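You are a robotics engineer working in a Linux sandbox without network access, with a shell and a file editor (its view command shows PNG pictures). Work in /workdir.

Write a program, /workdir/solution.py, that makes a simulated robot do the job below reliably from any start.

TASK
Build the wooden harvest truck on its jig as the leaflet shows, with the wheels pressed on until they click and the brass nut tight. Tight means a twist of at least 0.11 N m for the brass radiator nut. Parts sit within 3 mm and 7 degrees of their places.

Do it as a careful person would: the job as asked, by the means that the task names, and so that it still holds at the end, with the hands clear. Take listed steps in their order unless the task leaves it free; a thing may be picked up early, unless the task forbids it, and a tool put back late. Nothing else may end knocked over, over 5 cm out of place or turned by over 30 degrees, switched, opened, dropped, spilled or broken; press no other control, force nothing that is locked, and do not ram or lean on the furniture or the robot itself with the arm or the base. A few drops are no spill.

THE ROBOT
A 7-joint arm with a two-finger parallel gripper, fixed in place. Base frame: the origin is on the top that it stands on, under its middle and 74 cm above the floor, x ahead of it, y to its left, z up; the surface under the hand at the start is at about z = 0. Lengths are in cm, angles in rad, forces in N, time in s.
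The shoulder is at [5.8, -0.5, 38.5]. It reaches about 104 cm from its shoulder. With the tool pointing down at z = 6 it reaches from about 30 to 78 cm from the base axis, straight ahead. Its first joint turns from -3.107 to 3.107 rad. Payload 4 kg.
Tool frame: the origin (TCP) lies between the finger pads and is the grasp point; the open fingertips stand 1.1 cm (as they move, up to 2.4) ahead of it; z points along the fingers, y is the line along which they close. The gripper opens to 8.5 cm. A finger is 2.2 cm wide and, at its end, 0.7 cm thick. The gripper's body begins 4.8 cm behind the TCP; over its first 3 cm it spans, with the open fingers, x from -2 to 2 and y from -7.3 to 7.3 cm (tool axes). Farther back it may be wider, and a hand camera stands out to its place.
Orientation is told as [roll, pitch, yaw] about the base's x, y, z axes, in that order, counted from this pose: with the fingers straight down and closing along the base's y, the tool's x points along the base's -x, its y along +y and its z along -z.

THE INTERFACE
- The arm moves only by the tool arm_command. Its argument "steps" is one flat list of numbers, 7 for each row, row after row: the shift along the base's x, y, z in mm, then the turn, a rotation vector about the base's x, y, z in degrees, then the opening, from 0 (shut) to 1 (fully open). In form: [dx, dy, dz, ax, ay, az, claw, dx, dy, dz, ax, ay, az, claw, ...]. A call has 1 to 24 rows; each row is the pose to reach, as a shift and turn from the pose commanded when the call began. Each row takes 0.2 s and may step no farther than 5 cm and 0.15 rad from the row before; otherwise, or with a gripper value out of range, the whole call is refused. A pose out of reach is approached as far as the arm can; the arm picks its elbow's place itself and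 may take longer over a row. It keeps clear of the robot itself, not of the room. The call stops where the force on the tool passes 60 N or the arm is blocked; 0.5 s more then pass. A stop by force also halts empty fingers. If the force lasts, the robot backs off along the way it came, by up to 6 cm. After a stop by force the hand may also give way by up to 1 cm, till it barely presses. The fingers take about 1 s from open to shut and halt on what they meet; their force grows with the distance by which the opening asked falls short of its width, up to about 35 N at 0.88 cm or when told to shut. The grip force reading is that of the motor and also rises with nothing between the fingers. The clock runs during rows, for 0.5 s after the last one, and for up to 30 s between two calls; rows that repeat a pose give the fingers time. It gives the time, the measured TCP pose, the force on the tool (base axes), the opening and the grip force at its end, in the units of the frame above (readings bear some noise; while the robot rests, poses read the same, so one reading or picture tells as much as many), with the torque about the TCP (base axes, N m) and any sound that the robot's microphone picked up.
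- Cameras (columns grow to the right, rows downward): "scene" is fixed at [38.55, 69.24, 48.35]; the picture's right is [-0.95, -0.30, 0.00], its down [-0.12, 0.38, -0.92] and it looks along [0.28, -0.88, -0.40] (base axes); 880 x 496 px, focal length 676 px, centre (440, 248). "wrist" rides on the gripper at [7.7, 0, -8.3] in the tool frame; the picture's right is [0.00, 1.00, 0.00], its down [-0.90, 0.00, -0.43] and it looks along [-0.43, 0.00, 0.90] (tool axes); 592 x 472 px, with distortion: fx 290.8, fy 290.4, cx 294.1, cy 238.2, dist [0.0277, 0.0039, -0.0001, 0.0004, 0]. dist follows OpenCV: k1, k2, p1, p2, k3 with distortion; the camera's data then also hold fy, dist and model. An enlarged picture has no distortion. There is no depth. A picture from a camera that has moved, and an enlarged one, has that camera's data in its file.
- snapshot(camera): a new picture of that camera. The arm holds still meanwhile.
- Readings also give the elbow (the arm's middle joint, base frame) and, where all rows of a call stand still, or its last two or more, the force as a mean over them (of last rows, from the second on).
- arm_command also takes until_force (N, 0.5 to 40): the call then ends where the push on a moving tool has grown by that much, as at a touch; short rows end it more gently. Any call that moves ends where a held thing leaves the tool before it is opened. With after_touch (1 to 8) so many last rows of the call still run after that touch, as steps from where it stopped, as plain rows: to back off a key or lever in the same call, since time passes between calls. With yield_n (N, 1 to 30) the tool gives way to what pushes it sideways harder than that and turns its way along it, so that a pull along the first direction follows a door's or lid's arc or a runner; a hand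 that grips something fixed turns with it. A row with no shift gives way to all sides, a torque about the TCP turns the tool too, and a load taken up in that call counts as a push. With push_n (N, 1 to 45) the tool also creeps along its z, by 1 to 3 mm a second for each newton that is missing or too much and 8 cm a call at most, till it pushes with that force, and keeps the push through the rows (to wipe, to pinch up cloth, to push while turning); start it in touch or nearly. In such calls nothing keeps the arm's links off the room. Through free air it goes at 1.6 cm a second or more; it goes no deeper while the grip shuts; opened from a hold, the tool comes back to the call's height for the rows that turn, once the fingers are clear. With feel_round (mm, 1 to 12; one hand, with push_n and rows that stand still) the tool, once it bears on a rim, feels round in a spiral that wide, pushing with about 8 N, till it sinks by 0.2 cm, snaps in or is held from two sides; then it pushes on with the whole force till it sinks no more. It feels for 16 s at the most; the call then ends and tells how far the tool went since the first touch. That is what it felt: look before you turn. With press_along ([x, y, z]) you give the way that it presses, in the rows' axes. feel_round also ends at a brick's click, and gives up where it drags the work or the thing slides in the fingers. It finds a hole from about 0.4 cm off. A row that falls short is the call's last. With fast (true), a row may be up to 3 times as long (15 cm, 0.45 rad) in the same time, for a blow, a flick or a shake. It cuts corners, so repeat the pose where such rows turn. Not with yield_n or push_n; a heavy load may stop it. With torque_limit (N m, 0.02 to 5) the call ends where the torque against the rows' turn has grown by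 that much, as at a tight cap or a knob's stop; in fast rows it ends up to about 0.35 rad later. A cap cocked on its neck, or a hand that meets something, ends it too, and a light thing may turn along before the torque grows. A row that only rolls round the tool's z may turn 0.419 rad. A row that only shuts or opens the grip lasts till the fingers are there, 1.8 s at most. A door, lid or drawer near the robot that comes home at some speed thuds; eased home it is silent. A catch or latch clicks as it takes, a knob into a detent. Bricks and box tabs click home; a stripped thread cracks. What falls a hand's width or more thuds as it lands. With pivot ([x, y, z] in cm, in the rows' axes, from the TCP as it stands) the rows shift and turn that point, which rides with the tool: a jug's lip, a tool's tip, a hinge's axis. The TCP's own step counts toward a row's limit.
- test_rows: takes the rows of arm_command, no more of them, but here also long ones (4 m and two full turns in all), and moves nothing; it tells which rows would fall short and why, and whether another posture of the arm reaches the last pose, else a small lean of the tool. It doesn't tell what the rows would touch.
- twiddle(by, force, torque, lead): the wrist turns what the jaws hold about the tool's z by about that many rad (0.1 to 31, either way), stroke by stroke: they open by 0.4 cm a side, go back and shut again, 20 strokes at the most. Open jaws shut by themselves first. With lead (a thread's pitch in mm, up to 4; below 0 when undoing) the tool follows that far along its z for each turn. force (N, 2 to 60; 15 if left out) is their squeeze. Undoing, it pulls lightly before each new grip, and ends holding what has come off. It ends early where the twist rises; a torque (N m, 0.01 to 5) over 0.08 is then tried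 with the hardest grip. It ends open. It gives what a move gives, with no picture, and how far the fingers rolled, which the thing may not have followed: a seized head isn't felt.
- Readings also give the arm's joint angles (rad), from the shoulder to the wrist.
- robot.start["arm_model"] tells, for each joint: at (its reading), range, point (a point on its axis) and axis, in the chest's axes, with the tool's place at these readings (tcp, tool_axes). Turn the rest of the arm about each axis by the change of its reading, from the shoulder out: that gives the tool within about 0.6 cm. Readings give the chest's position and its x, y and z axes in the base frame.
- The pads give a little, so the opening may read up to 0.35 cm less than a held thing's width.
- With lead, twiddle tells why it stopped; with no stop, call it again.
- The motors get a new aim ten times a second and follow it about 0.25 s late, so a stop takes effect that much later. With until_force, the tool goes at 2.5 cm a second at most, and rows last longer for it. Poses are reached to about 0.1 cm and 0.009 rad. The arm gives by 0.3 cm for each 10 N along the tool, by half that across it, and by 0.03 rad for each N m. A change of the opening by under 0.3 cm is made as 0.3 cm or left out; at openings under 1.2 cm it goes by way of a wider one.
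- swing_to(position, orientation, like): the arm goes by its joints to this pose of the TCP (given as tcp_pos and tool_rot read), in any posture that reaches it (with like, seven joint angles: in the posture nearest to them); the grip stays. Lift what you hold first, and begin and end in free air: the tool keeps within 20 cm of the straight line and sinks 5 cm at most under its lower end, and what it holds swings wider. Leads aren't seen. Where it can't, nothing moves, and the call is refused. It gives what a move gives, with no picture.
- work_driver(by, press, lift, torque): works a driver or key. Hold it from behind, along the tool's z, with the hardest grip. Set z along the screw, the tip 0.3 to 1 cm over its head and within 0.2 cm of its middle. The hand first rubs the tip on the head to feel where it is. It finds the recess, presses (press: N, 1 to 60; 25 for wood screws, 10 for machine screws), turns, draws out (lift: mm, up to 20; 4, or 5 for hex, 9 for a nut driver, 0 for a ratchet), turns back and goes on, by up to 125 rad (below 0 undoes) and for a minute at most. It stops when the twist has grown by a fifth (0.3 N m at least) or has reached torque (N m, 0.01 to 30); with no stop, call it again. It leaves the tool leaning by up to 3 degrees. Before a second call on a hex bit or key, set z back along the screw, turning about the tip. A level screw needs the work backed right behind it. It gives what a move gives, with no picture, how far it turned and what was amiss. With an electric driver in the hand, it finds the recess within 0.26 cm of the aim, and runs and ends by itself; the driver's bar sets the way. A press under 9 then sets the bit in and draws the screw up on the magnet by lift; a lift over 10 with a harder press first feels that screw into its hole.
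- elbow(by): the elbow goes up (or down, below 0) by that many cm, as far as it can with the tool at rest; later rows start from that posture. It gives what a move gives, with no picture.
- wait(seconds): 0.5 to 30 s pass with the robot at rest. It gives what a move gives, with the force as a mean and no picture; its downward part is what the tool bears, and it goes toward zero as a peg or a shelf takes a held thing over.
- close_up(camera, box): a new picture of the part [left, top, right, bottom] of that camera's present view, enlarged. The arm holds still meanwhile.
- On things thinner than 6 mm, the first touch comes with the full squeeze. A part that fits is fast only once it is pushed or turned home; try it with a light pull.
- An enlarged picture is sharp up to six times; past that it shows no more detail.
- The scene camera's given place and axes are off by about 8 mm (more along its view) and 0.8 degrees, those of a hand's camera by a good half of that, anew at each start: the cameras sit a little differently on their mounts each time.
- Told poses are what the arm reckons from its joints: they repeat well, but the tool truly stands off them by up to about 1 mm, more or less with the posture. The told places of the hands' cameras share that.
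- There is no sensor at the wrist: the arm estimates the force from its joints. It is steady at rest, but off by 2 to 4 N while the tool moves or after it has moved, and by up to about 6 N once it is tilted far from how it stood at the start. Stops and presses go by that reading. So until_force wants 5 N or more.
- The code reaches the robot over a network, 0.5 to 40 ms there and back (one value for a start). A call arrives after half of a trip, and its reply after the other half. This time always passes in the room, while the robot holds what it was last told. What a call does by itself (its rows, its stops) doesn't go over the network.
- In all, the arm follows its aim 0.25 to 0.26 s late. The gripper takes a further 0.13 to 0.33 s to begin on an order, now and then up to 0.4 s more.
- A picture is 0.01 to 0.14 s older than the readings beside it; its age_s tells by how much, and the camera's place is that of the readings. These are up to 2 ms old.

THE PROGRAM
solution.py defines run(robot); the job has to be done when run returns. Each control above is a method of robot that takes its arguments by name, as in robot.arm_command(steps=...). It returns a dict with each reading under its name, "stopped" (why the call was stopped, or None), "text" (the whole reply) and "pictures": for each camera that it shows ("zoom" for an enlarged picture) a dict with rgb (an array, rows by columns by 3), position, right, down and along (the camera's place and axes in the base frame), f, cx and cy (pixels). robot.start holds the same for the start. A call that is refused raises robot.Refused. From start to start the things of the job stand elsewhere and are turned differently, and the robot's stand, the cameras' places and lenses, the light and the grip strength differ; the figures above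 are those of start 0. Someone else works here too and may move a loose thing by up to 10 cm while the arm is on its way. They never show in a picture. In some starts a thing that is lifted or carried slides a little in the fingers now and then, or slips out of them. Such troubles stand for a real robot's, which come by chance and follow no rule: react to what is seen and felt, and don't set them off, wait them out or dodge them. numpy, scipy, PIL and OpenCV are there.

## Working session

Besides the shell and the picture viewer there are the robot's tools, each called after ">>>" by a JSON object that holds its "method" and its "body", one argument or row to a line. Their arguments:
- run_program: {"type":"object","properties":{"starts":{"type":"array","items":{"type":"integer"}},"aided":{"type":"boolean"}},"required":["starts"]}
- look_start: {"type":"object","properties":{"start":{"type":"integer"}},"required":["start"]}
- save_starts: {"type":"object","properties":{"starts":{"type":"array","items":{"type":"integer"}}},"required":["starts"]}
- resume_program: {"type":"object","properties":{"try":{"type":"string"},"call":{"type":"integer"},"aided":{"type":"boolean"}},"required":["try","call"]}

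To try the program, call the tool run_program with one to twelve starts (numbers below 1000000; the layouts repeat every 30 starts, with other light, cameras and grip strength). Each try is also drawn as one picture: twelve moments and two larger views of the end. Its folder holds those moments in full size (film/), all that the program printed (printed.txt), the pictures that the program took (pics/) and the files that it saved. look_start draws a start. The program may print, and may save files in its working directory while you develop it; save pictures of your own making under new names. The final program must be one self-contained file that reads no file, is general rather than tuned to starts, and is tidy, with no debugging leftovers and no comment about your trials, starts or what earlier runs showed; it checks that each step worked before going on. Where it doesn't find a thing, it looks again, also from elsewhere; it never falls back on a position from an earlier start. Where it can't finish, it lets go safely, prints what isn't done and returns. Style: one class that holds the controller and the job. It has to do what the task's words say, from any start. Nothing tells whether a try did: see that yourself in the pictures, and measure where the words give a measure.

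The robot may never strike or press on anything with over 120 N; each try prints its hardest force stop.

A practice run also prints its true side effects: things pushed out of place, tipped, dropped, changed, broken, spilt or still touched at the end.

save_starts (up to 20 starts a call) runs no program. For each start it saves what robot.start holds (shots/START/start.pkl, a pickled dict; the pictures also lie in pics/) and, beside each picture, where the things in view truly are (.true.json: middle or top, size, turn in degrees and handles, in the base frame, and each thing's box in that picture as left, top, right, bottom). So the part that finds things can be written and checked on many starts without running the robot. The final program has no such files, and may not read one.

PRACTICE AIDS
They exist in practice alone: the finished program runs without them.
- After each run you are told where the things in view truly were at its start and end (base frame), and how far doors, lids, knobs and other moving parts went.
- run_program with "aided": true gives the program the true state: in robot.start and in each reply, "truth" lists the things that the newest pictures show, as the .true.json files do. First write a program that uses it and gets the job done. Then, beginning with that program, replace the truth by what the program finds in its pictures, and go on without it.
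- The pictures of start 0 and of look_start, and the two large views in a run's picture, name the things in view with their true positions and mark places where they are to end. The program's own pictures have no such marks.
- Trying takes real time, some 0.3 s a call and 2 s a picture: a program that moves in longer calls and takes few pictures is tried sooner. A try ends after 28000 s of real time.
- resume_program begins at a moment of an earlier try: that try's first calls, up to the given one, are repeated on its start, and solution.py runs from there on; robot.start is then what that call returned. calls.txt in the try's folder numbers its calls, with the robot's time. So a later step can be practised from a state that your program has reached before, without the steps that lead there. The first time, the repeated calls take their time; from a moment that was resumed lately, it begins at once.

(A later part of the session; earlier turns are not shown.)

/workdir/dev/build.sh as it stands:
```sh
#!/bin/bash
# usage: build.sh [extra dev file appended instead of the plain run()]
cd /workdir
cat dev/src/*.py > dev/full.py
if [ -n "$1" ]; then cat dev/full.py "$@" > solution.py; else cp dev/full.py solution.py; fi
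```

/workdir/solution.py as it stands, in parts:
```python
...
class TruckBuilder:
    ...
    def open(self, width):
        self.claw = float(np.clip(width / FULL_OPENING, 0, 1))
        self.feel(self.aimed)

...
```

```bash
cd /workdir && cat dev/src/45_find.py dev/src/47_survey.py
```

```text
    def refit(self, views, thing, guesses, leeway, **options):
        """The best of the fits from several first guesses."""
        return max((self.fit(views, thing, guess, leeway, **options) for guess in guesses), key=lambda found: found[1])

    def work_area(self):
        """A grid of points, half a cm apart, on the part of the table where things may be."""
        if self.chassis is None:
            return np.stack(np.meshgrid(np.arange(15, 95, 0.5), np.arange(-55, 55, 0.5), [0.0]), -1)[:, :, 0]
        grid = np.stack(np.meshgrid(np.arange(-56, 60, 0.5), np.arange(-25, 34, 0.5), [-DECK_HEIGHT]), -1)[:, :, 0]
        return apply(self.chassis, grid)

    def likeness(self, view, thing, known):
        """How well each pixel has a thing's colour, and where the work area is in open view."""
        grid = self.work_area()
        seen = self.in_sight(view, grid.reshape(-1, 3), known).reshape(grid.shape[:2])
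        if seen.sum() < 200:
            return np.zeros(view.tints.shape[:2], np.float32), seen
        table = self.sample(view.tints, self.project(view, grid)[0])[seen]
        tints = view.tints - np.median(table[table[:, 2] >= np.percentile(table[:, 2], 40)], 0)
        off = np.maximum(thing.colour[:, 0] - tints, tints - thing.colour[:, 1]).clip(0) / [0.02, 0.02, 0.12]
        return cv2.GaussianBlur(np.exp(-0.5 * (off ** 2).sum(2)).astype(np.float32), (0, 0), 1.2), seen

    def find(self, view, thing, rests, known):
        """Looks for a thing that lies in one of these ways; gives its pose and how sure that is.

        Patches of its colour on the open table are tried: the pose whose outline best encloses the
        patch is fitted to the edges there.
        """
        grid = self.work_area()
        like, seen = self.likeness(view, thing, known)
        height = apply(rests[0], thing.middle)[2]
        cover = self.sample(like, self.project(view, grid + height * UP)[0]) * seen
        spread = np.sqrt(thing.size[0] * thing.size[1])
        cover = cv2.GaussianBlur(cover, (0, 0), 0.55 * spread) - cv2.GaussianBlur(cover, (0, 0), 1.5 * spread)
        best = None, 0.0
        for _ in range(5):
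            peak = np.unravel_index(cover.argmax(), cover.shape)
            if cover[peak] < 0.06:
                break
            for share, guess in self.enclose(view, like, thing, rests, grid[peak], known):
                pose, quality = self.fit([view], thing, guess, ON_TABLE, 0.6, solids=known)
                if quality * min(share / 0.6, 1) + 0.05 * share > best[1]:
                    best = pose, quality * min(share / 0.6, 1) + 0.05 * share
            cover[norm(grid - grid[peak], axis=2) < 2 + thing.size.max() / 3] = 0
        return best

    def enclose(self, view, like, thing, rests, spot, known):
        """The poses round a spot whose outlines best part a thing's colour from the rest, with their scores."""
        span = 1 + thing.size.max() / 6
        shifts = np.array(list(product(*[np.linspace(-span, span, 13)] * 2, [0])))
        guesses = []
        for rest, yaw in product(rests, np.arange(0, 2 * pi, pi / 24 if thing.size.max() > 10 else pi / 12)):
            pose = about(2, yaw) @ rest
            pose = shifted(pose, spot - apply(pose, thing.middle) * [1, 1, 0])
            scale = self.project(view, spot)[1][0]
            points, normals = self.trace(view, thing.patches, pose, scale * thing.size.max() / 14)
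            seen = self.in_sight(view, points, known)
            if seen.sum() <= 0.6 * len(points):
                continue
            pixels = self.project(view, points[seen] + shifts[:, None])[0]
            scores = sum(side * self.sample(like, pixels - side * depth * scale * normals[seen]).mean(1)
                         for side in (1, -1) for depth in (0.25, min(0.25 + thing.size[:2].min() / 8, 0.7))) / 2
            guesses.append((scores.max(), shifted(pose, shifts[scores.argmax()])))
        guesses.sort(key=lambda guess: -guess[0])
        return [guess for guess in guesses[:8] if guess[0] > max(0.2, 0.75 * guesses[0][0])]

    def aim(self, point, distance, headings=np.arange(12) * pi / 6, slants=(0, 0.25, -0.25, 0.45, -0.45, -0.7)):
        """Brings the camera to where it looks down at a point, in the easiest of the given ways."""
        ways = np.array([about(2, yaw) @ about(1, -slant) @ TOOL_DOWN @ about(2, pi / 2)
                         for yaw, slant in product(headings, slants)])
        cameras = shifted(ways, point - distance * ways[:, :3, 2])
        poses = cameras @ inv(CAMERA)
        joints = arm_joints(poses[:, None], SWIVELS)
        cost = strain(joints) + 0.25 * np.abs(joints - self.now['joint angles']).max(-1)
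        joints = joints[np.arange(len(poses)), np.nan_to_num(cost, nan=np.inf).argmin(1)]
        cost = np.nan_to_num(cost, nan=np.inf, posinf=np.inf).min(1) + 1.5 * np.abs(np.tile(slants, len(headings)))
        for k in np.argsort(cost)[:np.isfinite(cost).sum()]:
            if self.room(joints[k][None])[0] >= 2.5 and not hidden(cameras[k, :3, 3], point[None], self.screens)[0]:
                self.travel(poses[k])
                return True
        return False

    # Taking stock.

    def find_chassis(self):
        """Rises clear of everything and looks for the chassis round where the scene camera points."""
        scene = self.robot.start['pictures']['scene']
        middle = scene['position'] + scene['along'] * (10 - scene['position'][2]) / scene['along'][2]
        self.move(shifted(self.aimed, UP * max(36 - self.aimed[2, 3], 0)))
        for aside in ((0, 0), (8, 0), (-8, 0), (0, 10), (0, -10)):
            sight = (self.aimed @ CAMERA)[:3]
            seen = sight[:, 3] - sight[:, 2] * sight[2, 3] / sight[2, 2]
            self.feel(shifted(self.aimed, np.r_[middle[:2] + aside - seen[:2], 0]), 3.5)
            self.call('wait', seconds=0.5)
            pose, sure = self.find(self.look(), CHASSIS, [flat(z=DECK_HEIGHT)], STAND)
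            if sure > 0.4:
                guesses = [pose @ flat(x, y, yaw=yaw) for x, y, yaw in product((-0.5, 0, 0.5), (-0.3, 0.3), BOTH)]
                pose, sure = self.refit([self.look(pose[:3, 3], 26)], CHASSIS, guesses, LEVEL)
            if sure > 0.8:
                return flat(*pose[:2, 3], DECK_HEIGHT, heading(pose))
        raise Setback('the chassis was not found')

    def calibrate(self):
        """Looks at the chassis from several sides to learn its pose and how the camera sits on the hand."""
        views, poses = [], []
        outward = np.arctan2(*(self.chassis[:2, 3] - SHOULDER[:2])[::-1]) + pi
        for x, yaw, slant in ((-8, 2.3, 0.45), (8, 1.2, 0.6), (-8, 0.4, 0), (8, -0.3, 0.45), (-8, -1.3, 0.1), (8, -2.3, 0.45)):
            spot = apply(self.chassis, (x, 0, 0))
            if self.aim(spot, 22, outward + yaw + np.array([-0.2, 0, 0.2]), [slant, slant - 0.2]):
                view = self.look(apply(self.chassis, (x / 2, 0, 0)), 20)
                guesses = [self.chassis @ flat(x, y) for x, y in product(np.linspace(-1.4, 1.4, 5), repeat=2)]
                pose, quality = self.refit([view], CHASSIS, guesses, LEVEL, reach=0.6)
                if quality > 0.8:
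                    views.append(view)
                    poses.append(pose)
        if len(views) < 4:
            raise Setback('the chassis was not seen well enough')
        matches = [self.match(view, CHASSIS, pose, 0.06, []) for view, pose in zip(views, poses)]

        def misses(x):
            error, chassis = frame(x[:3], x[3:6]), self.chassis @ frame(x[6:9], x[9:])
            return np.concatenate([(apply(inv(view.told @ error) @ chassis, points) * planes).sum(1)
                                   for view, (points, planes, _) in zip(views, matches)] + [np.full(8, x[8] / 3)])

        x = least_squares(misses, np.zeros(12), loss='soft_l1', f_scale=0.03).x
        self.mount_error, self.chassis = frame(x[:3], x[3:6]), self.chassis @ frame(x[6:9], x[9:])
        self.table = self.chassis[2, 3] - DECK_HEIGHT

    def find_leaflet(self, views):
        """The pose behind the chassis at which the leaflet's rim is palest against its surroundings."""
        x, y, yaw = np.meshgrid(np.arange(-21, 22, 1.5), np.arange(22, 39, 1.0), np.radians(np.arange(-27, 28, 3)))
        poses = self.chassis @ shifted(about(2, yaw.ravel()), np.c_[x.ravel(), y.ravel(), np.full(x.size, -DECK_HEIGHT)])
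        rim = LEAFLET.outlines[0][0]
        scores = 0
        for view in views:
            like = self.likeness(view, LEAFLET, self.screens)[0]
            inner, outer = (self.sample(like, self.project(view, apply(poses, rim + share * (rim - LEAFLET.middle)))[0])
                            for share in (-0.07, 0.07))
            scores += (inner - outer).sum(1)
        return self.refit(views, LEAFLET, poses[np.argsort(-scores)[:6]], ON_TABLE, reach=1.0)

    def cover(self, *but):
        """The solids that may hide something from the camera."""
        held = placed(self.tool() @ self.in_hand, grown(self.held.kind.solids, 0.1)) if self.held not in (None, *but) else []
        return self.obstacles(but, table=False) + held

    def confirm(self, thing, pose):
        """Fits a thing on the table anew, in an enlarged picture and every way round."""
        middle = apply(pose, thing.middle)
        view = self.look(middle, 4 + 1.2 * thing.size.max())
        yaws = [0] if thing.symmetries is ROUND else BOTH + ACROSS if thing is CAB else BOTH
        guesses = [shifted(about(2, yaw) @ shifted(pose, -middle), middle + (x, y, 0))
                   for yaw, x, y in product(yaws, (-0.5, 0, 0.5), (-0.5, 0, 0.5))]
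        return self.refit([view], thing, guesses, ON_TABLE, solids=self.cover())

    def viewpoints(self, first=()):
        """Takes the camera over the table from place to place, and round again turned another way."""
        spots = [apply(self.chassis, (x, y, -DECK_HEIGHT)) for x, y in ((0, 0), (-30, -1), (32, -1), (0, 12))]
        for distance, headings in ((42, np.arange(12) * pi / 6), (34, [2.6, 3.1, 3.6]), (34, [1.1, 1.6, 2.1]), (34, [4.2, 4.7, 5.2])):
            for spot in list(first) + spots:
                if self.aim(spot, distance, np.arctan2(*(spot - SHOULDER)[1::-1]) + np.array(headings)):
                    yield self.look()

    def take_stock(self):
        """Finds the chassis, the leaflet, the racks and the loose parts."""
        self.chassis = self.find_chassis()
        self.screens = STAND + placed(self.chassis, [box((-36, 22, -5), (36, 44, 24))])
        self.calibrate()
        views = []
        for view in self.viewpoints([apply(self.chassis, (0, 14, -DECK_HEIGHT))]):
            views.append(view)
            leaflet, quality = self.find_leaflet(views)
            if quality > 0.5:
                self.screens = STAND + placed(leaflet, grown(LEAFLET.solids, 0.7))
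                break
        missing = [(WHEEL_RACK, WHEEL_SLOTS), (PANEL_RACK, PANEL_SLOTS)] + [(loose, []) for loose in (CAB, HOOD, BALE, ORANGE, WHITE, NUT)]
        for view in self.viewpoints():
            for base, slots in list(missing):
                thing = assembly(base, slots)
                pose, sure = self.find(view, thing, [flat(z=self.table)], self.cover())
                if sure > 0.35:
                    pose, sure = self.confirm(thing, pose)
                if sure > 0.62:
                    missing = [entry for entry in missing if entry[0] is not base]
                    self.parts += [Part(kind=member, pose=pose @ slot) for member, slot in [(base, np.eye(4))] + slots]
            if not missing:
                return
        raise Setback('not found: ' + ', '.join(base.name for base, _ in missing))

    def search(self, part):
        """Looks for a part that is not where it was, first round there."""
        for view in self.viewpoints([part.pose[:3, 3] * [1, 1, 0]]):
            pose, sure = self.find(view, part.kind, [flat(z=self.table)], self.cover())
            if sure > 0.35:
                pose, sure = self.confirm(part.kind, pose)
            if sure > 0.62:
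                part.pose, part.lost = pose, False
                return
        raise Setback(f'the {part.kind.name} was not found')
```

```bash
cd /workdir && cat dev/src/50_plan.py dev/src/60_job.py; cat dev/diag.py
```

```text
    # Choosing grips.

    def rate(self, part, pose, hold, taking, wanted=True, ignoring=()):
        """For each grip of a set, the cost and the tool pose to take the part from a pose or to leave it there."""
        tools = (pose @ part.kind.symmetries)[:, None] @ hold.poses
        cost = 1.5 * np.arccos(np.clip(-tools[..., 2, 2], -1, 1)) + np.abs(tools[..., 2, 1])
        cost[(tools[..., 2, 2] > -0.4) | (np.abs(tools[..., 2, 1]) > 0.7) | ~np.asarray(wanted)] = np.inf
        live = np.isfinite(cost)
        grip = tools[live]
        entry = pose[:3, :3] @ part.kind.entry if not taking and pose[2, 3] > self.table + 3 else np.zeros(3)
        carried = [grip, shifted(grip, 1.3 * entry), shifted(grip, 1.3 * entry + 3 * UP)]
        empty = [grip @ flat(z=-back) for back in (0, 2, 4, 7)]
        extra = sum(strain(arm_joints(poses[:, None], SWIVELS)) for poses in (grip, carried[-1], empty[-1])).min(1) / 3
        others = self.obstacles([part, *ignoring])
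        own = placed(pose, part.kind.solids)
        spare = SPARE if taking else 0.55
        least = -0.05 if part is self.held else 0.1
        for stack, width, solids in ((carried, hold.width, others), (empty, hold.width + spare, others + own)):
            balls = hand_balls(min(width, FULL_OPENING))
            for poses in stack:
                good = np.isfinite(extra)
                gap = clearance(apply(poses[good], balls[:, :3]), balls[:, 3], solids)
                extra[good] += np.where(gap > least, 0.5 * np.maximum(0.3 - gap, 0), np.inf)
        cost[live] += extra
        best, index = cost.argmin(0), np.arange(cost.shape[1])
        return cost[best, index], tools[best, index]

    def in_the_way(self, part, goal):
        """The loose parts that a part would touch on its last stretch to a goal."""
        entry = goal[:3, :3] @ part.kind.entry
        points = np.concatenate([apply(goal, part.kind.skin) + 1.3 * share * entry for share in (0, 0.5, 1)])
        return [other for other in self.parts if other is not part and other.kind.grips and other.place is None
                and clearance(points[None], np.zeros(len(points)), placed(other.pose, other.kind.solids))[0] < 0.7]

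    def transfer(self, part, goal, start=None, ignoring=()):
        """The best single grip that takes a part to a goal, from a start or from where it is, or None."""
        in_hand = part is self.held and start is None
        holds = part.kind.grips
        if in_hand:
            holds = [SimpleNamespace(width=self.opening(), poses=inv(self.in_hand)[None], costs=np.zeros(1))]
        plans = []
        for hold in holds:
            wanted = True
            if part.kind is NUT and goal[2, 3] > self.table + 3:
                wanted = (hold.poses[:, 2, 2] < -0.997) & (norm(hold.poses[:, :2, 3], axis=1) < 0.2)
            cost, leave = self.rate(part, goal, hold, False, wanted, ignoring)
            take_cost, take = (0, leave) if in_hand else self.rate(
                part, part.pose if start is None else start, hold, True, np.isfinite(cost), ignoring)
            cost += hold.costs + take_cost
            k = cost.argmin()
            if np.isfinite(cost[k]):
                plans.append(SimpleNamespace(part=part, cost=cost[k], width=hold.width, take=take[k],
                                             leave=leave[k], goal=leave[k] @ inv(hold.poses[k])))
        return min(plans, key=lambda plan: plan.cost, default=None)

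    def free_spots(self, part):
        """Places on the table, the handiest first, where a part can be put down and taken up again."""
        spots = apply(self.chassis, list(product(np.arange(-39, 40, 3), np.arange(-15, 22, 3), [-DECK_HEIGHT])))
        solids = self.obstacles([part], table=False) + placed(self.chassis, [box((-13, -7, -4), (13, 7, 5))])
        gap = sum(clearance(spots[:, None] + UP, np.array([radius]), solids) for radius in (3, 6))
        cost = np.abs(norm(spots[:, :2] - SHOULDER[:2], axis=1) - 50) / 8 + norm(spots - part.pose[:3, 3], axis=1) / 30 - gap
        cost[gap < part.kind.size.max() - 6] = np.inf
        for _ in range(5):
            spot = spots[cost.argmin()]
            if np.isfinite(cost.min()):
                yield spot
            cost[norm(spots - spot, axis=1) < 8] = np.inf

    def detour(self, part, goal=None):
        """A grip that takes a part to a free spot, from where another can take it on to the goal; or None."""
        for spot in self.free_spots(part):
            plans = []
            for yaw in np.arange(0, 2 * pi / len(part.kind.symmetries), pi / 4):
                plan = self.transfer(part, flat(*spot, yaw))
                onward = plan and (goal is None or self.transfer(part, goal, plan.goal))
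                if onward:
                    plan.cost += getattr(onward, 'cost', 0)
                    plans.append(plan)
            if plans:
                return min(plans, key=lambda plan: plan.cost)
        return None

    def next_move(self, thing, goal):
        """The next move toward getting a part of a kind to a goal, and whether it is the last."""
        parts = [self.held] if self.held else [part for part in self.parts if part.kind is thing and part.place is None]
        if parts[0].kind is not thing or (self.held and self.in_the_way(self.held, goal)):
            return self.detour(self.held), False
        for other in self.in_the_way(parts[0], goal):
            if other not in parts:
                return self.detour(other), False
        plans = [plan for plan in (self.transfer(part, goal) for part in parts) if plan]
        if plans:
            return min(plans, key=lambda plan: plan.cost), True
        for part in parts:
            plan = self.detour(part, goal)
            if plan:
                return plan, False
        if self.held:
            return self.detour(self.held), False
        neighbours = sorted((other for other in self.parts if other.kind.grips and other.place is None and other not in parts),
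                            key=lambda other: min(norm((other.pose - pose)[:3, 3]) for pose in (goal, parts[0].pose)))
        for count in (1, 2, 3):
            if self.transfer(parts[0], goal, ignoring=neighbours[:count]):
                return self.detour(neighbours[count - 1]), False
        return None, False

    # Handling parts.

    def close_look(self, thing, pose):
        return self.look(apply(pose, thing.middle), 3 + 1.2 * thing.size.max())

    def pick(self, plan):
        """Takes a part with the planned grip and lifts it clear."""
        part, thing = plan.part, plan.part.kind
        grip = inv(part.pose) @ plan.take
        self.open(plan.width + SPARE)
        self.travel(plan.take @ flat(z=-7))
        for back in (2.5, 0):
            guesses = [shifted(part.pose, (x, y, 0)) for x, y in product((0, -0.4, 0.4) if back else (0,), repeat=2)]
            pose, quality = self.refit([self.close_look(thing, part.pose)], thing, guesses, ON_TABLE, solids=self.cover(part))
            if quality < 0.6:
                part.lost = True
                raise Setback(f'the {thing.name} is not where it was')
            part.pose = pose
            self.move(pose @ grip @ flat(z=-back), 0.4 + back, until_force=8)
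        self.open(0)
        if not -0.4 < self.opening() - plan.width < 0.2:
            self.open(plan.width + SPARE)
            part.lost = True
            raise Setback(f'the {thing.name} was not gripped')
        self.held = part
        self.gripped = self.in_hand = shifted(inv(grip), (inv(self.tool()) @ part.pose - inv(grip))[:3, 3] * [1, 0, 1])
        self.move(shifted(self.aimed, 1.5 * UP), 0.3)
        self.move(self.above(self.aimed))
        self.inspect()

    def inspect(self, view=None):
        """Measures how the held part sits in the fingers."""
        thing, tool = self.held.kind, self.tool()
        views = [view or self.close_look(thing, tool @ self.in_hand)]
        options = dict(reach=0.25, axes=tool, solids=self.cover(self.held))
        pose, quality = self.fit(views, thing, tool @ self.gripped, GRIPPED, **options)
        if quality < 0.72 or np.abs(apply(pose - tool @ self.gripped, thing.skin)).max() > 0.25:
            pads = flat(z=fingertip(self.opening()) - 0.7)
            guesses = [tool @ pads @ flat(x, 0, z) @ about(1, angle) @ inv(pads) @ self.gripped
                       for x, z, angle in product((0, -0.4, 0.4), (0, 0.4, 0.8, -0.4), (0, -0.15, 0.15, -0.3, 0.3))]
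            pose, quality = self.refit(views, thing, guesses, SLID, **options)
            if quality < 0.55:
                raise Setback(f'the {thing.name} is not seen in the hand')
            self.gripped = inv(tool) @ pose
        self.in_hand = inv(tool) @ pose

    def truck_in(self, view):
        """The pose of the chassis as the camera has it in this view."""
        fitted = [part for part in self.parts if part.place is not None]
        truck = assembly(CHASSIS, [(part.kind, part.place) for part in fitted])
        held = placed(self.tool() @ self.in_hand, grown(self.held.kind.solids, 0.1)) if self.held else []
        pose, quality = self.fit([view], truck, self.chassis, NEARLY, 0.25, self.chassis, held)
        if quality < 0.5:
            raise Setback('the truck is not where it was')
        return pose

    def line_up(self, place, offset):
        """Brings the held part to an offset from its place; gives the tool's pose with the part in that place."""
        self.travel(self.above(shifted(self.chassis @ place @ inv(self.in_hand), offset)))
        for look in range(4):
            view = self.look()
            self.inspect(None if look else view)
            home = self.truck_in(view) @ place @ inv(self.in_hand)
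            miss = np.abs(apply((shifted(home, offset) - self.aimed) @ self.in_hand, self.held.kind.skin)).max()
            self.move(shifted(home, offset), 1.0, until_force=8)
            if miss < 0.3:
                return home
        raise Setback('the part does not keep still')

    def short_of(self, pose, way):
        return (pose - self.tool())[:3, 3] @ way

    def push_home(self, home, way):
        """Pushes the held part to where it belongs, with little force; tells whether it got there."""
        beyond = shifted(home, 0.12 * way)
        for left in np.arange((beyond - self.aimed)[:3, 3] @ way // 2.4, -1, -1):
            if self.feel(shifted(beyond, -2.4 * left * way), 0.1, until_force=6):
                break
        return self.short_of(home, way) < 0.2

    def press_wheel(self, home, way):
        """Slides the held wheel onto its axle and presses on, by small steps, just till it clicks."""
        at_rest = np.array(self.now['wrist_force'])
        for depth in np.arange(-0.2, 0.45, 0.06):
            stopped = self.feel(shifted(home, depth * way), 0.1, until_force=8)
            if 'snap' in self.now['text']:
                return True
            if stopped or (at_rest - self.now['wrist_force']) @ way > 11:
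                break
        return False

    def screw_nut(self, home, way):
        """Sets the held nut on its stud and turns it until it is tight."""
        self.feel(shifted(home, 0.65 * UP), 0.05, until_force=5)
        for _ in range(5):
            self.call('twiddle', by=30, force=15, torque=0.16, lead=1.0)
            self.aimed, self.claw = self.tool(), self.opening() / FULL_OPENING
            if self.now['fingers rolled'] < 10:
                break
        return True

    def insert(self, plan):
        """Carries the held part to its place on the truck, seats it, lets go and checks it."""
        part, thing = plan.part, plan.part.kind
        place = inv(self.chassis) @ plan.goal
        entry = plan.entry
        way = -entry / norm(entry)
        seat = self.press_wheel if thing is WHEEL else self.screw_nut if thing is NUT else self.push_home
        for aside in ((0, 0), (0, 0), (0.13, 0), (-0.13, 0), (0, 0.13), (0, -0.13)):
            home = self.line_up(place, entry - 0.35 * way)
            if seat(shifted(home, np.cross(way, self.chassis[:3, 0]) * aside[1] + self.chassis[:3, 0] * aside[0]), way):
                break
            self.move(shifted(home, entry - 0.5 * way), 0.3)
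        else:
            raise Setback(f'the {thing.name} does not go in')
        self.let_go(plan.goal)
        view = self.look()
        goal = self.truck_in(view) @ place
        pose, quality = self.fit([view], thing, goal, NEARLY * [1, 1, 1, 10, 10, 10], 0.3, solids=self.cover(part))
        if quality < 0.45 or np.abs(apply(pose - goal, thing.skin)).max() > 0.35:
            part.lost = True
            raise Setback(f'the {thing.name} is not in its place')
        part.place = place

    def put_down(self, plan):
        """Stands the held part on the table."""
        self.travel(self.above(plan.leave))
        self.inspect()
        home = plan.goal @ inv(self.in_hand)
        self.move(shifted(home, 0.8 * UP), 1.0, until_force=8)
        self.push_home(home, -UP)
        self.let_go(plan.goal)

    def let_go(self, pose):
        self.open(self.width + 0.55)
        self.held.pose, self.held = pose, None
        self.move(self.aimed @ flat(z=-7), 0.7)

    def recover(self):
        """Gets back into free air after a setback, and takes note if the part has left the hand."""
        self.call('wait', seconds=1)
        if self.held and not -0.45 < self.opening() - self.width < 0.25:
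            self.held.pose, self.held.lost, self.held = self.tool() @ self.in_hand, True, None
        if not self.held and self.room(np.array([self.now['joint angles']]))[0] < 2:
            self.feel(self.aimed @ flat(z=-4), 1.0, until_force=10)
        self.feel(shifted(self.aimed, 3 * UP), 1.0, until_force=10)

    def install(self, thing, place):
        """Gets a part of a kind to its place on the truck."""
        goal = self.chassis @ place
        for _ in range(14):
            try:
                for part in self.parts:
                    if part.lost:
                        self.open(FULL_OPENING)
                        self.search(part)
                plan, last = self.next_move(thing, goal)
                if not plan:
                    raise Impasse(f'there is no way to get the {thing.name} to its place')
                if not self.held:
                    self.width = plan.width
                    self.pick(plan)
                elif not last:
                    self.put_down(plan)
                else:
                    plan.entry = goal[:3, :3] @ thing.entry
                    return self.insert(plan)
            except Setback as setback:
                print(setback)
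                self.recover()
        raise Impasse(f'the {thing.name} could not be fitted')

    def build(self):
        self.take_stock()
        for thing, place in STEPS:
            self.install(thing, place)
        self.feel(shifted(self.aimed, 10 * UP))


def run(robot):
    TruckBuilder(robot).build()

import time, pickle, os, traceback
np.set_printoptions(precision=2,suppress=True,linewidth=170)
def _sh(P): return '%.2f %.2f %.2f|%.1f %.1f %.1f'%(*P[:3,3],*np.degrees(Rotation.from_matrix(P[:3,:3]).as_rotvec()))
class Dev(TruckBuilder):
    log=[]; tag=''; n=0; F=open('diag.txt','w')
    def say(self,*a): print(f'[{self.n} {self.now["time"]:.0f}]',*a,file=self.F,flush=True)
    def view_of(self,pic):
        v=super().view_of(pic); self.n+=1
        self.log.append(dict(tag=self.tag,n=self.n,pic=pic,read={k:x for k,x in self.now.items() if k not in('pictures',)},mount=self.mount_error,chassis=self.chassis,fits=[],
            state=[(p.kind.name,p.pose,p.place,p.lost) for p in self.parts],screens=self.screens,held=self.held and self.held.kind.name,in_hand=self.in_hand)); v.entry=self.log[-1]; return v
    def call(self,c,**a):
        st=super().call(c,**a); r=self.now; self.n+=1
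        extra=[l[:70] if 'stopped in' in l else l for k,l in enumerate(r['text'].split('\n')) if ('heard' in l or 'stopped' in l or 'reach' in l or (c=='twiddle' and k>11)) and 'joints allow' not in l]
        if extra or self.loud: self.say('   ',c,np.array(r['tcp_pos']),'F',np.array(r['wrist_force']),'op',r['opening'],' / '.join(extra)[:600])
        return st
    loud=False; depth=0
    def fit(self,views,thing,pose,*a,**k):
        p,q=super().fit(views,thing,pose,*a,**k)
        if not self.depth: self.note(views,thing,pose,p,q)
        return p,q
    def note(self,views,thing,pose,p,q):
        ax=self.chassis if thing.name=='chassis' and self.chassis is not None else self.tool()
        d=ax[:3,:3].T@(apply(p,thing.middle)-apply(pose,thing.middle)); r=np.degrees(ax[:3,:3].T@turn_between(pose,p))
        self.say('  fit',len(self.log)-1,thing.name,d,r.round(1),'q %.2f'%q); views[-1].entry['fits'].append((thing.name,pose,p,q))
    def refit(self,views,thing,guesses,*a,**k):
        self.depth+=1; p,q=super().refit(views,thing,guesses,*a,**k); self.depth-=1
        if not self.depth: self.note(views,thing,guesses[len(guesses)//2],p,q)
        return p,q
    def find(self,view,thing,*a,**k):
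        self.depth+=1; p,q=super().find(view,thing,*a,**k); self.depth-=1
        if q>0.3: self.say('  find',len(self.log)-1,thing.name,_sh(p),'%.2f'%q)
        return p,q
def _wrap(name,loud=False):
    def f(self,*a,**k):
        old=self.tag,self.loud; nm=[getattr(getattr(getattr(x,'part',x),'kind',x),'name','') for x in a]
        self.tag=name+' '+' '.join(n for n in nm if n); self.loud=loud
        pl=[x for x in a if hasattr(x,'leave')]
        self.say(self.tag,*(['cost %.1f w %.1f tilt %.0f/%.0f'%(pl[0].cost,pl[0].width,np.degrees(np.arccos(-pl[0].take[2,2])),np.degrees(np.arccos(min(1,-pl[0].leave[2,2]))))] if pl else []), *(['home',a[0][:3,3]] if loud and len(a) and np.shape(a[0])==(4,4) else []))
        try: return getattr(TruckBuilder,name)(self,*a,**k)
        except Setback as e: self.say('SETBACK in',name,e); raise
        finally: self.tag,self.loud=old
    setattr(Dev,name,f)
for _n in 'calibrate pick insert recover stage put_down search check clear_away'.split():
    if hasattr(TruckBuilder,_n): _wrap(_n)
for _n in 'push_home press_wheel screw_nut'.split(): _wrap(_n,True)
def run(robot):
    d=Dev(robot); t=time.time()
    try: d.build()
    finally:
        pickle.dump(d.log,open('log.pkl','wb')); d.say('END real %.0f s'%(time.time()-t), 'chassis',d.chassis is not None and _sh(d.chassis))
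```

```bash
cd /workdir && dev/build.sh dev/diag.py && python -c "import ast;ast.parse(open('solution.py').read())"
```

```text
(no output)
```

>>> {"method": "run_program", "body": {
  "starts": [3,6],
  "aided": true
}}

```text
start 3: the program crashed; ended at 872 s after 438 calls; force stops 0; side effects: ht tailgate is still touched; picture: runs/013_start3/film.png
truly, at the start (base frame, cm): teal truck hood middle [52.5, 58.8, 1.7], turned 30.0 degrees; teal truck cab middle [74.4, 47.0, 3.3], turned -123.0 degrees; slatted truck side middle [36.8, 4.1, 2.7], turned -107.0 degrees; slatted truck side middle [40.4, 3.0, 2.7], turned -107.0 degrees; cream truck tailgate middle [33.2, 5.2, 2.6], turned -17.0 degrees; silver truck grille middle [29.5, 6.3, 2.9], turned -17.0 degrees; little hay bale middle [38.6, 34.7, 0.8], turned 142.0 degrees; orange wooden pumpkin middle [22.4, 22.5, 2.0], turned 75.0 degrees; white wooden pumpkin middle [18.0, -2.5, 2.0], turned -5.0 degrees; wooden truck wheel middle [52.0, 45.4, 3.3], turned -108.0 degrees; wooden truck wheel middle [55.8, 44.2, 3.3], turned -108.0 degrees; wooden truck wheel middle [59.6, 43.0, 3.3], turned -108.0 degrees; wooden truck wheel middle [63.5, 41.8, 3.3], turned -108.0 degrees; brass radiator nut middle [31.2, 26.2, 0.9], turned 113.0 degrees; wooden truck chassis middle [46.0, 29.1, 5.6], turned -135.0 degrees; rail holder middle [35.0, 4.7, 0.9], turned -107.0 degrees
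truly, at the end (base frame, cm): teal truck hood middle [51.0, 34.2, 5.9], turned -134.0 degrees; teal truck cab middle [46.6, 29.7, 7.5], turned -134.0 degrees; slatted truck side middle [39.8, 26.2, 5.1], turned -134.0 degrees; slatted truck side middle [43.4, 22.7, 5.1], turned 46.0 degrees; cream truck tailgate middle [35.5, 39.7, 11.3], turned -90.0 degrees; silver truck grille middle [53.6, 36.9, 5.3], turned -134.0 degrees; little hay bale middle [41.5, 24.4, 5.0], turned 46.0 degrees; orange wooden pumpkin middle [22.4, 22.5, 2.0], turned 75.0 degrees; white wooden pumpkin middle [18.0, -2.5, 2.0], turned -5.0 degrees; wooden truck wheel middle [54.1, 31.4, 3.5], turned 46.0 degrees; wooden truck wheel middle [44.2, 21.2, 3.5], turned 46.0 degrees; wooden truck wheel middle [48.1, 37.2, 3.5], turned -134.0 degrees; wooden truck wheel middle [38.3, 27.0, 3.5], turned -134.0 degrees; brass radiator nut middle [51.8, 35.0, 8.4], turned -156.0 degrees; wooden truck chassis middle [46.0, 29.1, 5.6], turned -134.0 degrees; wheel holder middle [57.8, 43.7, 0.7], turned -108.0 degrees
the hood is not where it was
there is no clear way
there is no clear way
there is no clear way
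stopped in row 3: the force on the tool changed by as much as was asked; the commanded pose now lies on the row's line, as far along as the tool got
stopped in row 4: the force on the tool changed by as much as was asked; the commanded pose now lies on the row's line, as far along as the tool got
stopped in row 3: the force on the tool changed by as much as was asked; the commanded pose now lies on the row's line, as far along as the tool got
it found no way there; nothing moved
it found no way there; nothing moved
stopped in row 3: the force on the tool changed by as much as was asked; the commanded pose now lies on the row's line, as far along as the tool got
stopped in row 3: the force on the tool changed by as much as was asked; the commanded pose now lies on the row's line, as far along as the tool got
stopped in row 3: the force on the tool changed by as much as was asked; the commanded pose now lies on the row's line, as far along as the tool got
stopped in row 3: the force on the tool changed by as much as was asked; the commanded pose now lies on the row's line, as far along as the tool got
stopped in row 3: the force on the tool changed by as much as was asked; the commanded pose now lies on the row's line, as far along as the tool got
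it found no way there; nothing moved
it found no way there; nothing moved
Traceback (most recent call last):
  File "solution.py", line 1208, in run
    try: d.build()
         ~~~~~~~^^
  File "solution.py", line 1154, in build
    self.install(thing, place)
    ~~~~~~~~~~~~^^^^^^^^^^^^^^
  File "solution.py", line 1149, in install
    raise Impasse(f'the {thing.name} could not be fitted')
<run_path>.Impasse: the tailgate could not be fitted

start 6: the program ran to its end; ended at 810 s after 421 calls; force stops 0; side effects: none; picture: runs/013_start6/film.png
truly, at the start (base frame, cm): teal truck hood middle [31.8, 13.6, 1.7], turned -156.0 degrees; teal truck cab middle [18.0, -5.7, 3.3], turned 49.0 degrees; slatted truck side middle [64.6, 23.7, 2.7], turned 67.0 degrees; slatted truck side middle [61.1, 25.2, 2.7], turned 67.0 degrees; cream truck tailgate middle [68.1, 22.2, 2.6], turned 157.0 degrees; silver truck grille middle [71.6, 20.7, 2.9], turned 157.0 degrees; little hay bale middle [38.4, 20.7, 0.8], turned -77.0 degrees; orange wooden pumpkin middle [43.7, 32.3, 2.0], turned 177.0 degrees; white wooden pumpkin middle [84.6, 35.3, 2.0], turned 176.0 degrees; wooden truck wheel middle [37.2, -7.1, 3.3], turned 37.0 degrees; wooden truck wheel middle [34.7, -4.0, 3.3], turned 37.0 degrees; wooden truck wheel middle [32.3, -0.8, 3.3], turned 37.0 degrees; wooden truck wheel middle [29.9, 2.4, 3.3], turned 37.0 degrees; brass radiator nut middle [53.4, 4.2, 0.9], turned -28.0 degrees; truck leaflet middle [25.0, 33.3, 13.3], turned 50.0 degrees; wooden truck chassis middle [45.9, 13.4, 5.6], turned 45.0 degrees
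truly, at the end (base frame, cm): teal truck hood middle [40.8, 8.4, 5.9], turned 44.0 degrees; teal truck cab middle [45.3, 12.7, 7.5], turned 44.0 degrees; slatted truck side middle [48.8, 19.6, 5.1], turned 44.0 degrees; slatted truck side middle [52.2, 16.1, 5.1], turned 44.0 degrees; cream truck tailgate middle [53.9, 21.2, 5.0], turned -136.0 degrees; silver truck grille middle [38.0, 5.8, 5.3], turned 44.0 degrees; little hay bale middle [50.6, 17.8, 5.0], turned 44.0 degrees; orange wooden pumpkin middle [49.1, 16.4, 7.8], turned 127.0 degrees; white wooden pumpkin middle [51.9, 19.2, 7.8], turned -125.0 degrees; wooden truck wheel middle [37.8, 11.3, 3.5], turned 44.0 degrees; wooden truck wheel middle [48.0, 21.1, 3.5], turned -136.0 degrees; wooden truck wheel middle [43.5, 5.3, 3.5], turned 44.0 degrees; wooden truck wheel middle [53.7, 15.2, 3.5], turned 44.0 degrees; brass radiator nut middle [39.9, 7.6, 8.4], turned 52.0 degrees; wooden truck chassis middle [45.9, 13.4, 5.6], turned 44.0 degrees; rail holder middle [66.4, 23.0, 0.9], turned 67.0 degrees
```

```bash
cd /workdir && sed -n '/pick/,$p' runs/013_start6/diag.txt | cut -c1-260 | awk '/insert nut/,/pick bale/' ; tail -3 runs/013_start6/diag.txt
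```

```text
[270 404] insert nut cost 0.0 w 2.1 tilt 0/0
[274 410]   fit 80 nut [-0.01  0.02  0.03] [ 0.  -0.7 -0. ] q 0.98
[274 410]   fit 80 chassis [-0.02 -0.   -0.01] [ 0.1 -0.1  0.1] q 0.85
[277 412]   fit 82 nut [0.01 0.01 0.01] [ 0.  -0.3 -0. ] q 0.96
[277 412]   fit 82 chassis [-0.   -0.03  0.03] [ 0.2 -0.1  0. ] q 0.80
[278 413] screw_nut  home [39.96  7.45 10.52]
[279 416]     arm_command [39.94  7.46 11.15] F [ 1.3  0.8 -0.8] op 2.07 
[280 478]     twiddle [39.85  7.54 10.91] F [ 0.3 -2.8  0.7] op 3.19 fingers rolled: 16.057 / strokes: 6
[281 550]     twiddle [39.86  7.6  10.67] F [ 1.4 -1.3  0.8] op 3.19 fingers rolled: 15.708 / strokes: 6
[282 592]     twiddle [39.89  7.63 10.53] F [ 0.3 -2.7  2.3] op 3.19 fingers rolled: 5.934 / strokes: 4 / stopped: the twist at the wrist rose to the torque asked for
[285 596]   fit 83 chassis [0.   0.02 0.04] [ 0.1 -0.1 -0.9] q 0.85
[285 596]   fit 83 nut [-0.04  0.01  0.08] [ 0.8 -0.1 -0.3] q 0.89
[285 596] pick bale cost 1.0 w 3.8 tilt 0/0
[420 808]   fit 125 chassis [ 0.01 -0.06  0.1 ] [-0.  -0.  -0.4] q 0.72
[420 808]   fit 125 white pumpkin [-0.02  0.   -0.02] [-0.6 -0.4  0.4] q 0.87
[421 810] END real 978 s chassis 45.78 13.35 4.32|0.2 0.3 45.0
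```

```bash
cd /workdir && grep -n -i "setback\|^\[[0-9 ]*\] \(pick\|insert\|put_down\|search\|recover\)" runs/013_start3/diag.txt | cut -c1-200
```

```text
27:[43 63] pick wheel cost 0.1 w 5.0 tilt 0/0
31:[54 82] insert wheel cost 0.0 w 5.0 tilt 0/0
46:[72 109] pick wheel cost 0.1 w 5.0 tilt 0/0
50:[84 131] insert wheel cost 0.0 w 5.0 tilt 0/0
65:[102 158] pick wheel cost 0.1 w 5.0 tilt 0/0
69:[114 180] insert wheel cost 0.0 w 5.0 tilt 0/0
84:[132 200] pick wheel cost 0.1 w 5.0 tilt 0/0
88:[144 215] insert wheel cost 0.0 w 5.0 tilt 0/0
99:[158 235] pick cab cost 2.3 w 5.8 tilt 24/24
103:[170 255] insert cab cost 1.0 w 5.8 tilt 24/24
112:[182 274] pick grille cost 1.5 w 0.8 tilt 16/16
116:[193 292] insert grille cost 0.5 w 0.8 tilt 16/16
125:[206 313] pick hood cost 2.4 w 6.4 tilt 24/24
127:[210 325] SETBACK in pick the hood is not where it was
128:[210 325] recover 
129:[213 329] search hood
132:[220 338] pick hood cost 0.6 w 4.8 tilt 8/8
136:[231 363] insert hood cost 0.2 w 4.8 tilt 8/8
146:[244 390] pick nut cost 0.3 w 2.1 tilt 0/0
150:[256 406] insert nut cost 0.0 w 2.1 tilt 0/0
162:[272 601] pick bale cost 0.8 w 3.8 tilt 0/0
166:[284 620] insert bale cost 0.1 w 3.8 tilt 0/0
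176:[297 644] pick side cost 0.3 w 0.7 tilt 0/0
180:[308 662] insert side cost 0.2 w 0.7 tilt 0/0
189:[319 682] pick side cost 0.7 w 0.7 tilt 8/8
193:[330 695] insert side cost 0.2 w 0.7 tilt 8/8
200:[339 707] SETBACK in insert there is no clear way
201:[339 707] recover 
202:[341 711] insert side cost 0.2 w 0.7 tilt 8/8
203:[341 711] SETBACK in insert there is no clear way
204:[341 711] recover 
205:[343 714] insert side cost 0.2 w 0.7 tilt 8/8
214:[354 728] pick tailgate cost 1.2 w 0.7 tilt 8/8
218:[365 742] insert tailgate cost 0.4 w 0.7 tilt 8/8
226:[374 756] SETBACK in insert there is no clear way
227:[374 756] recover 
228:[376 760] put_down tailgate cost 0.3 w 0.7 tilt 2/2
231:[381 770] SETBACK in put_down stopped in row 3: the force on the tool changed by as much as was asked; the commanded pose now lies on the row's line, as far along as the tool got
232:[381 770] recover 
233:[383 774] put_down tailgate cost 0.2 w 0.7 tilt 2/2
237:[387 780] SETBACK in put_down stopped in row 4: the force on the tool changed by as much as was asked; the commanded pose now lies on the row's line, as far along as the tool got
238:[387 780] recover 
239:[389 783] put_down tailgate cost 0.9 w 0.7 tilt 23/23
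242:[393 792] SETBACK in put_down stopped in row 3: the force on the tool changed by as much as was asked; the commanded pose now lies on the row's line, as far along as the tool got
243:[393 792] recover 
244:[395 796] put_down tailgate cost 0.9 w 0.7 tilt 24/24
245:[395 796] SETBACK in put_down it found no way there; nothing moved
246:[395 796] recover 
247:[397 800] put_down tailgate cost 0.9 w 0.7 tilt 24/24
248:[397 800] SETBACK in put_down it found no way there; nothing moved
249:[397 800] recover 
250:[399 804] put_down tailgate cost 0.9 w 0.7 tilt 24/24
253:[404 824] SETBACK in put_down stopped in row 3: the force on the tool changed by as much as was asked; the commanded pose now lies on the row's line, as far along as the tool got
254:[404 824] recover 
255:[406 827] put_down tailgate cost 0.8 w 0.7 tilt 23/23
258:[410 834] SETBACK in put_down stopped in row 3: the force on the tool changed by as much as was asked; the commanded pose now lies on the row's line, as far along as the tool got
259:[410 834] recover 
260:[412 837] put_down tailgate cost 0.8 w 0.7 tilt 23/23
263:[416 843] SETBACK in put_down stopped in row 3: the force on the tool changed by as much as was asked; the commanded pose now lies on the row's line, as far along as the tool got
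264:[416 843] recover 
265:[418 846] put_down tailgate cost 0.8 w 0.7 tilt 23/23
268:[422 851] SETBACK in put_down stopped in row 3: the force on the tool changed by as much as was asked; the commanded pose now lies on the row's line, as far along as the tool got
269:[422 851] recover 
270:[424 854] put_down tailgate cost 0.8 w 0.7 tilt 23/23
273:[428 860] SETBACK in put_down stopped in row 3: the force on the tool changed by as much as was asked; the commanded pose now lies on the row's line, as far along as the tool got
274:[428 860] recover 
275:[430 864] put_down tailgate cost 0.8 w 0.7 tilt 23/23
276:[430 864] SETBACK in put_down it found no way there; nothing moved
277:[430 864] recover 
278:[432 868] put_down tailgate cost 0.8 w 0.7 tilt 23/23
279:[432 868] SETBACK in put_down it found no way there; nothing moved
280:[432 868] recover 
```

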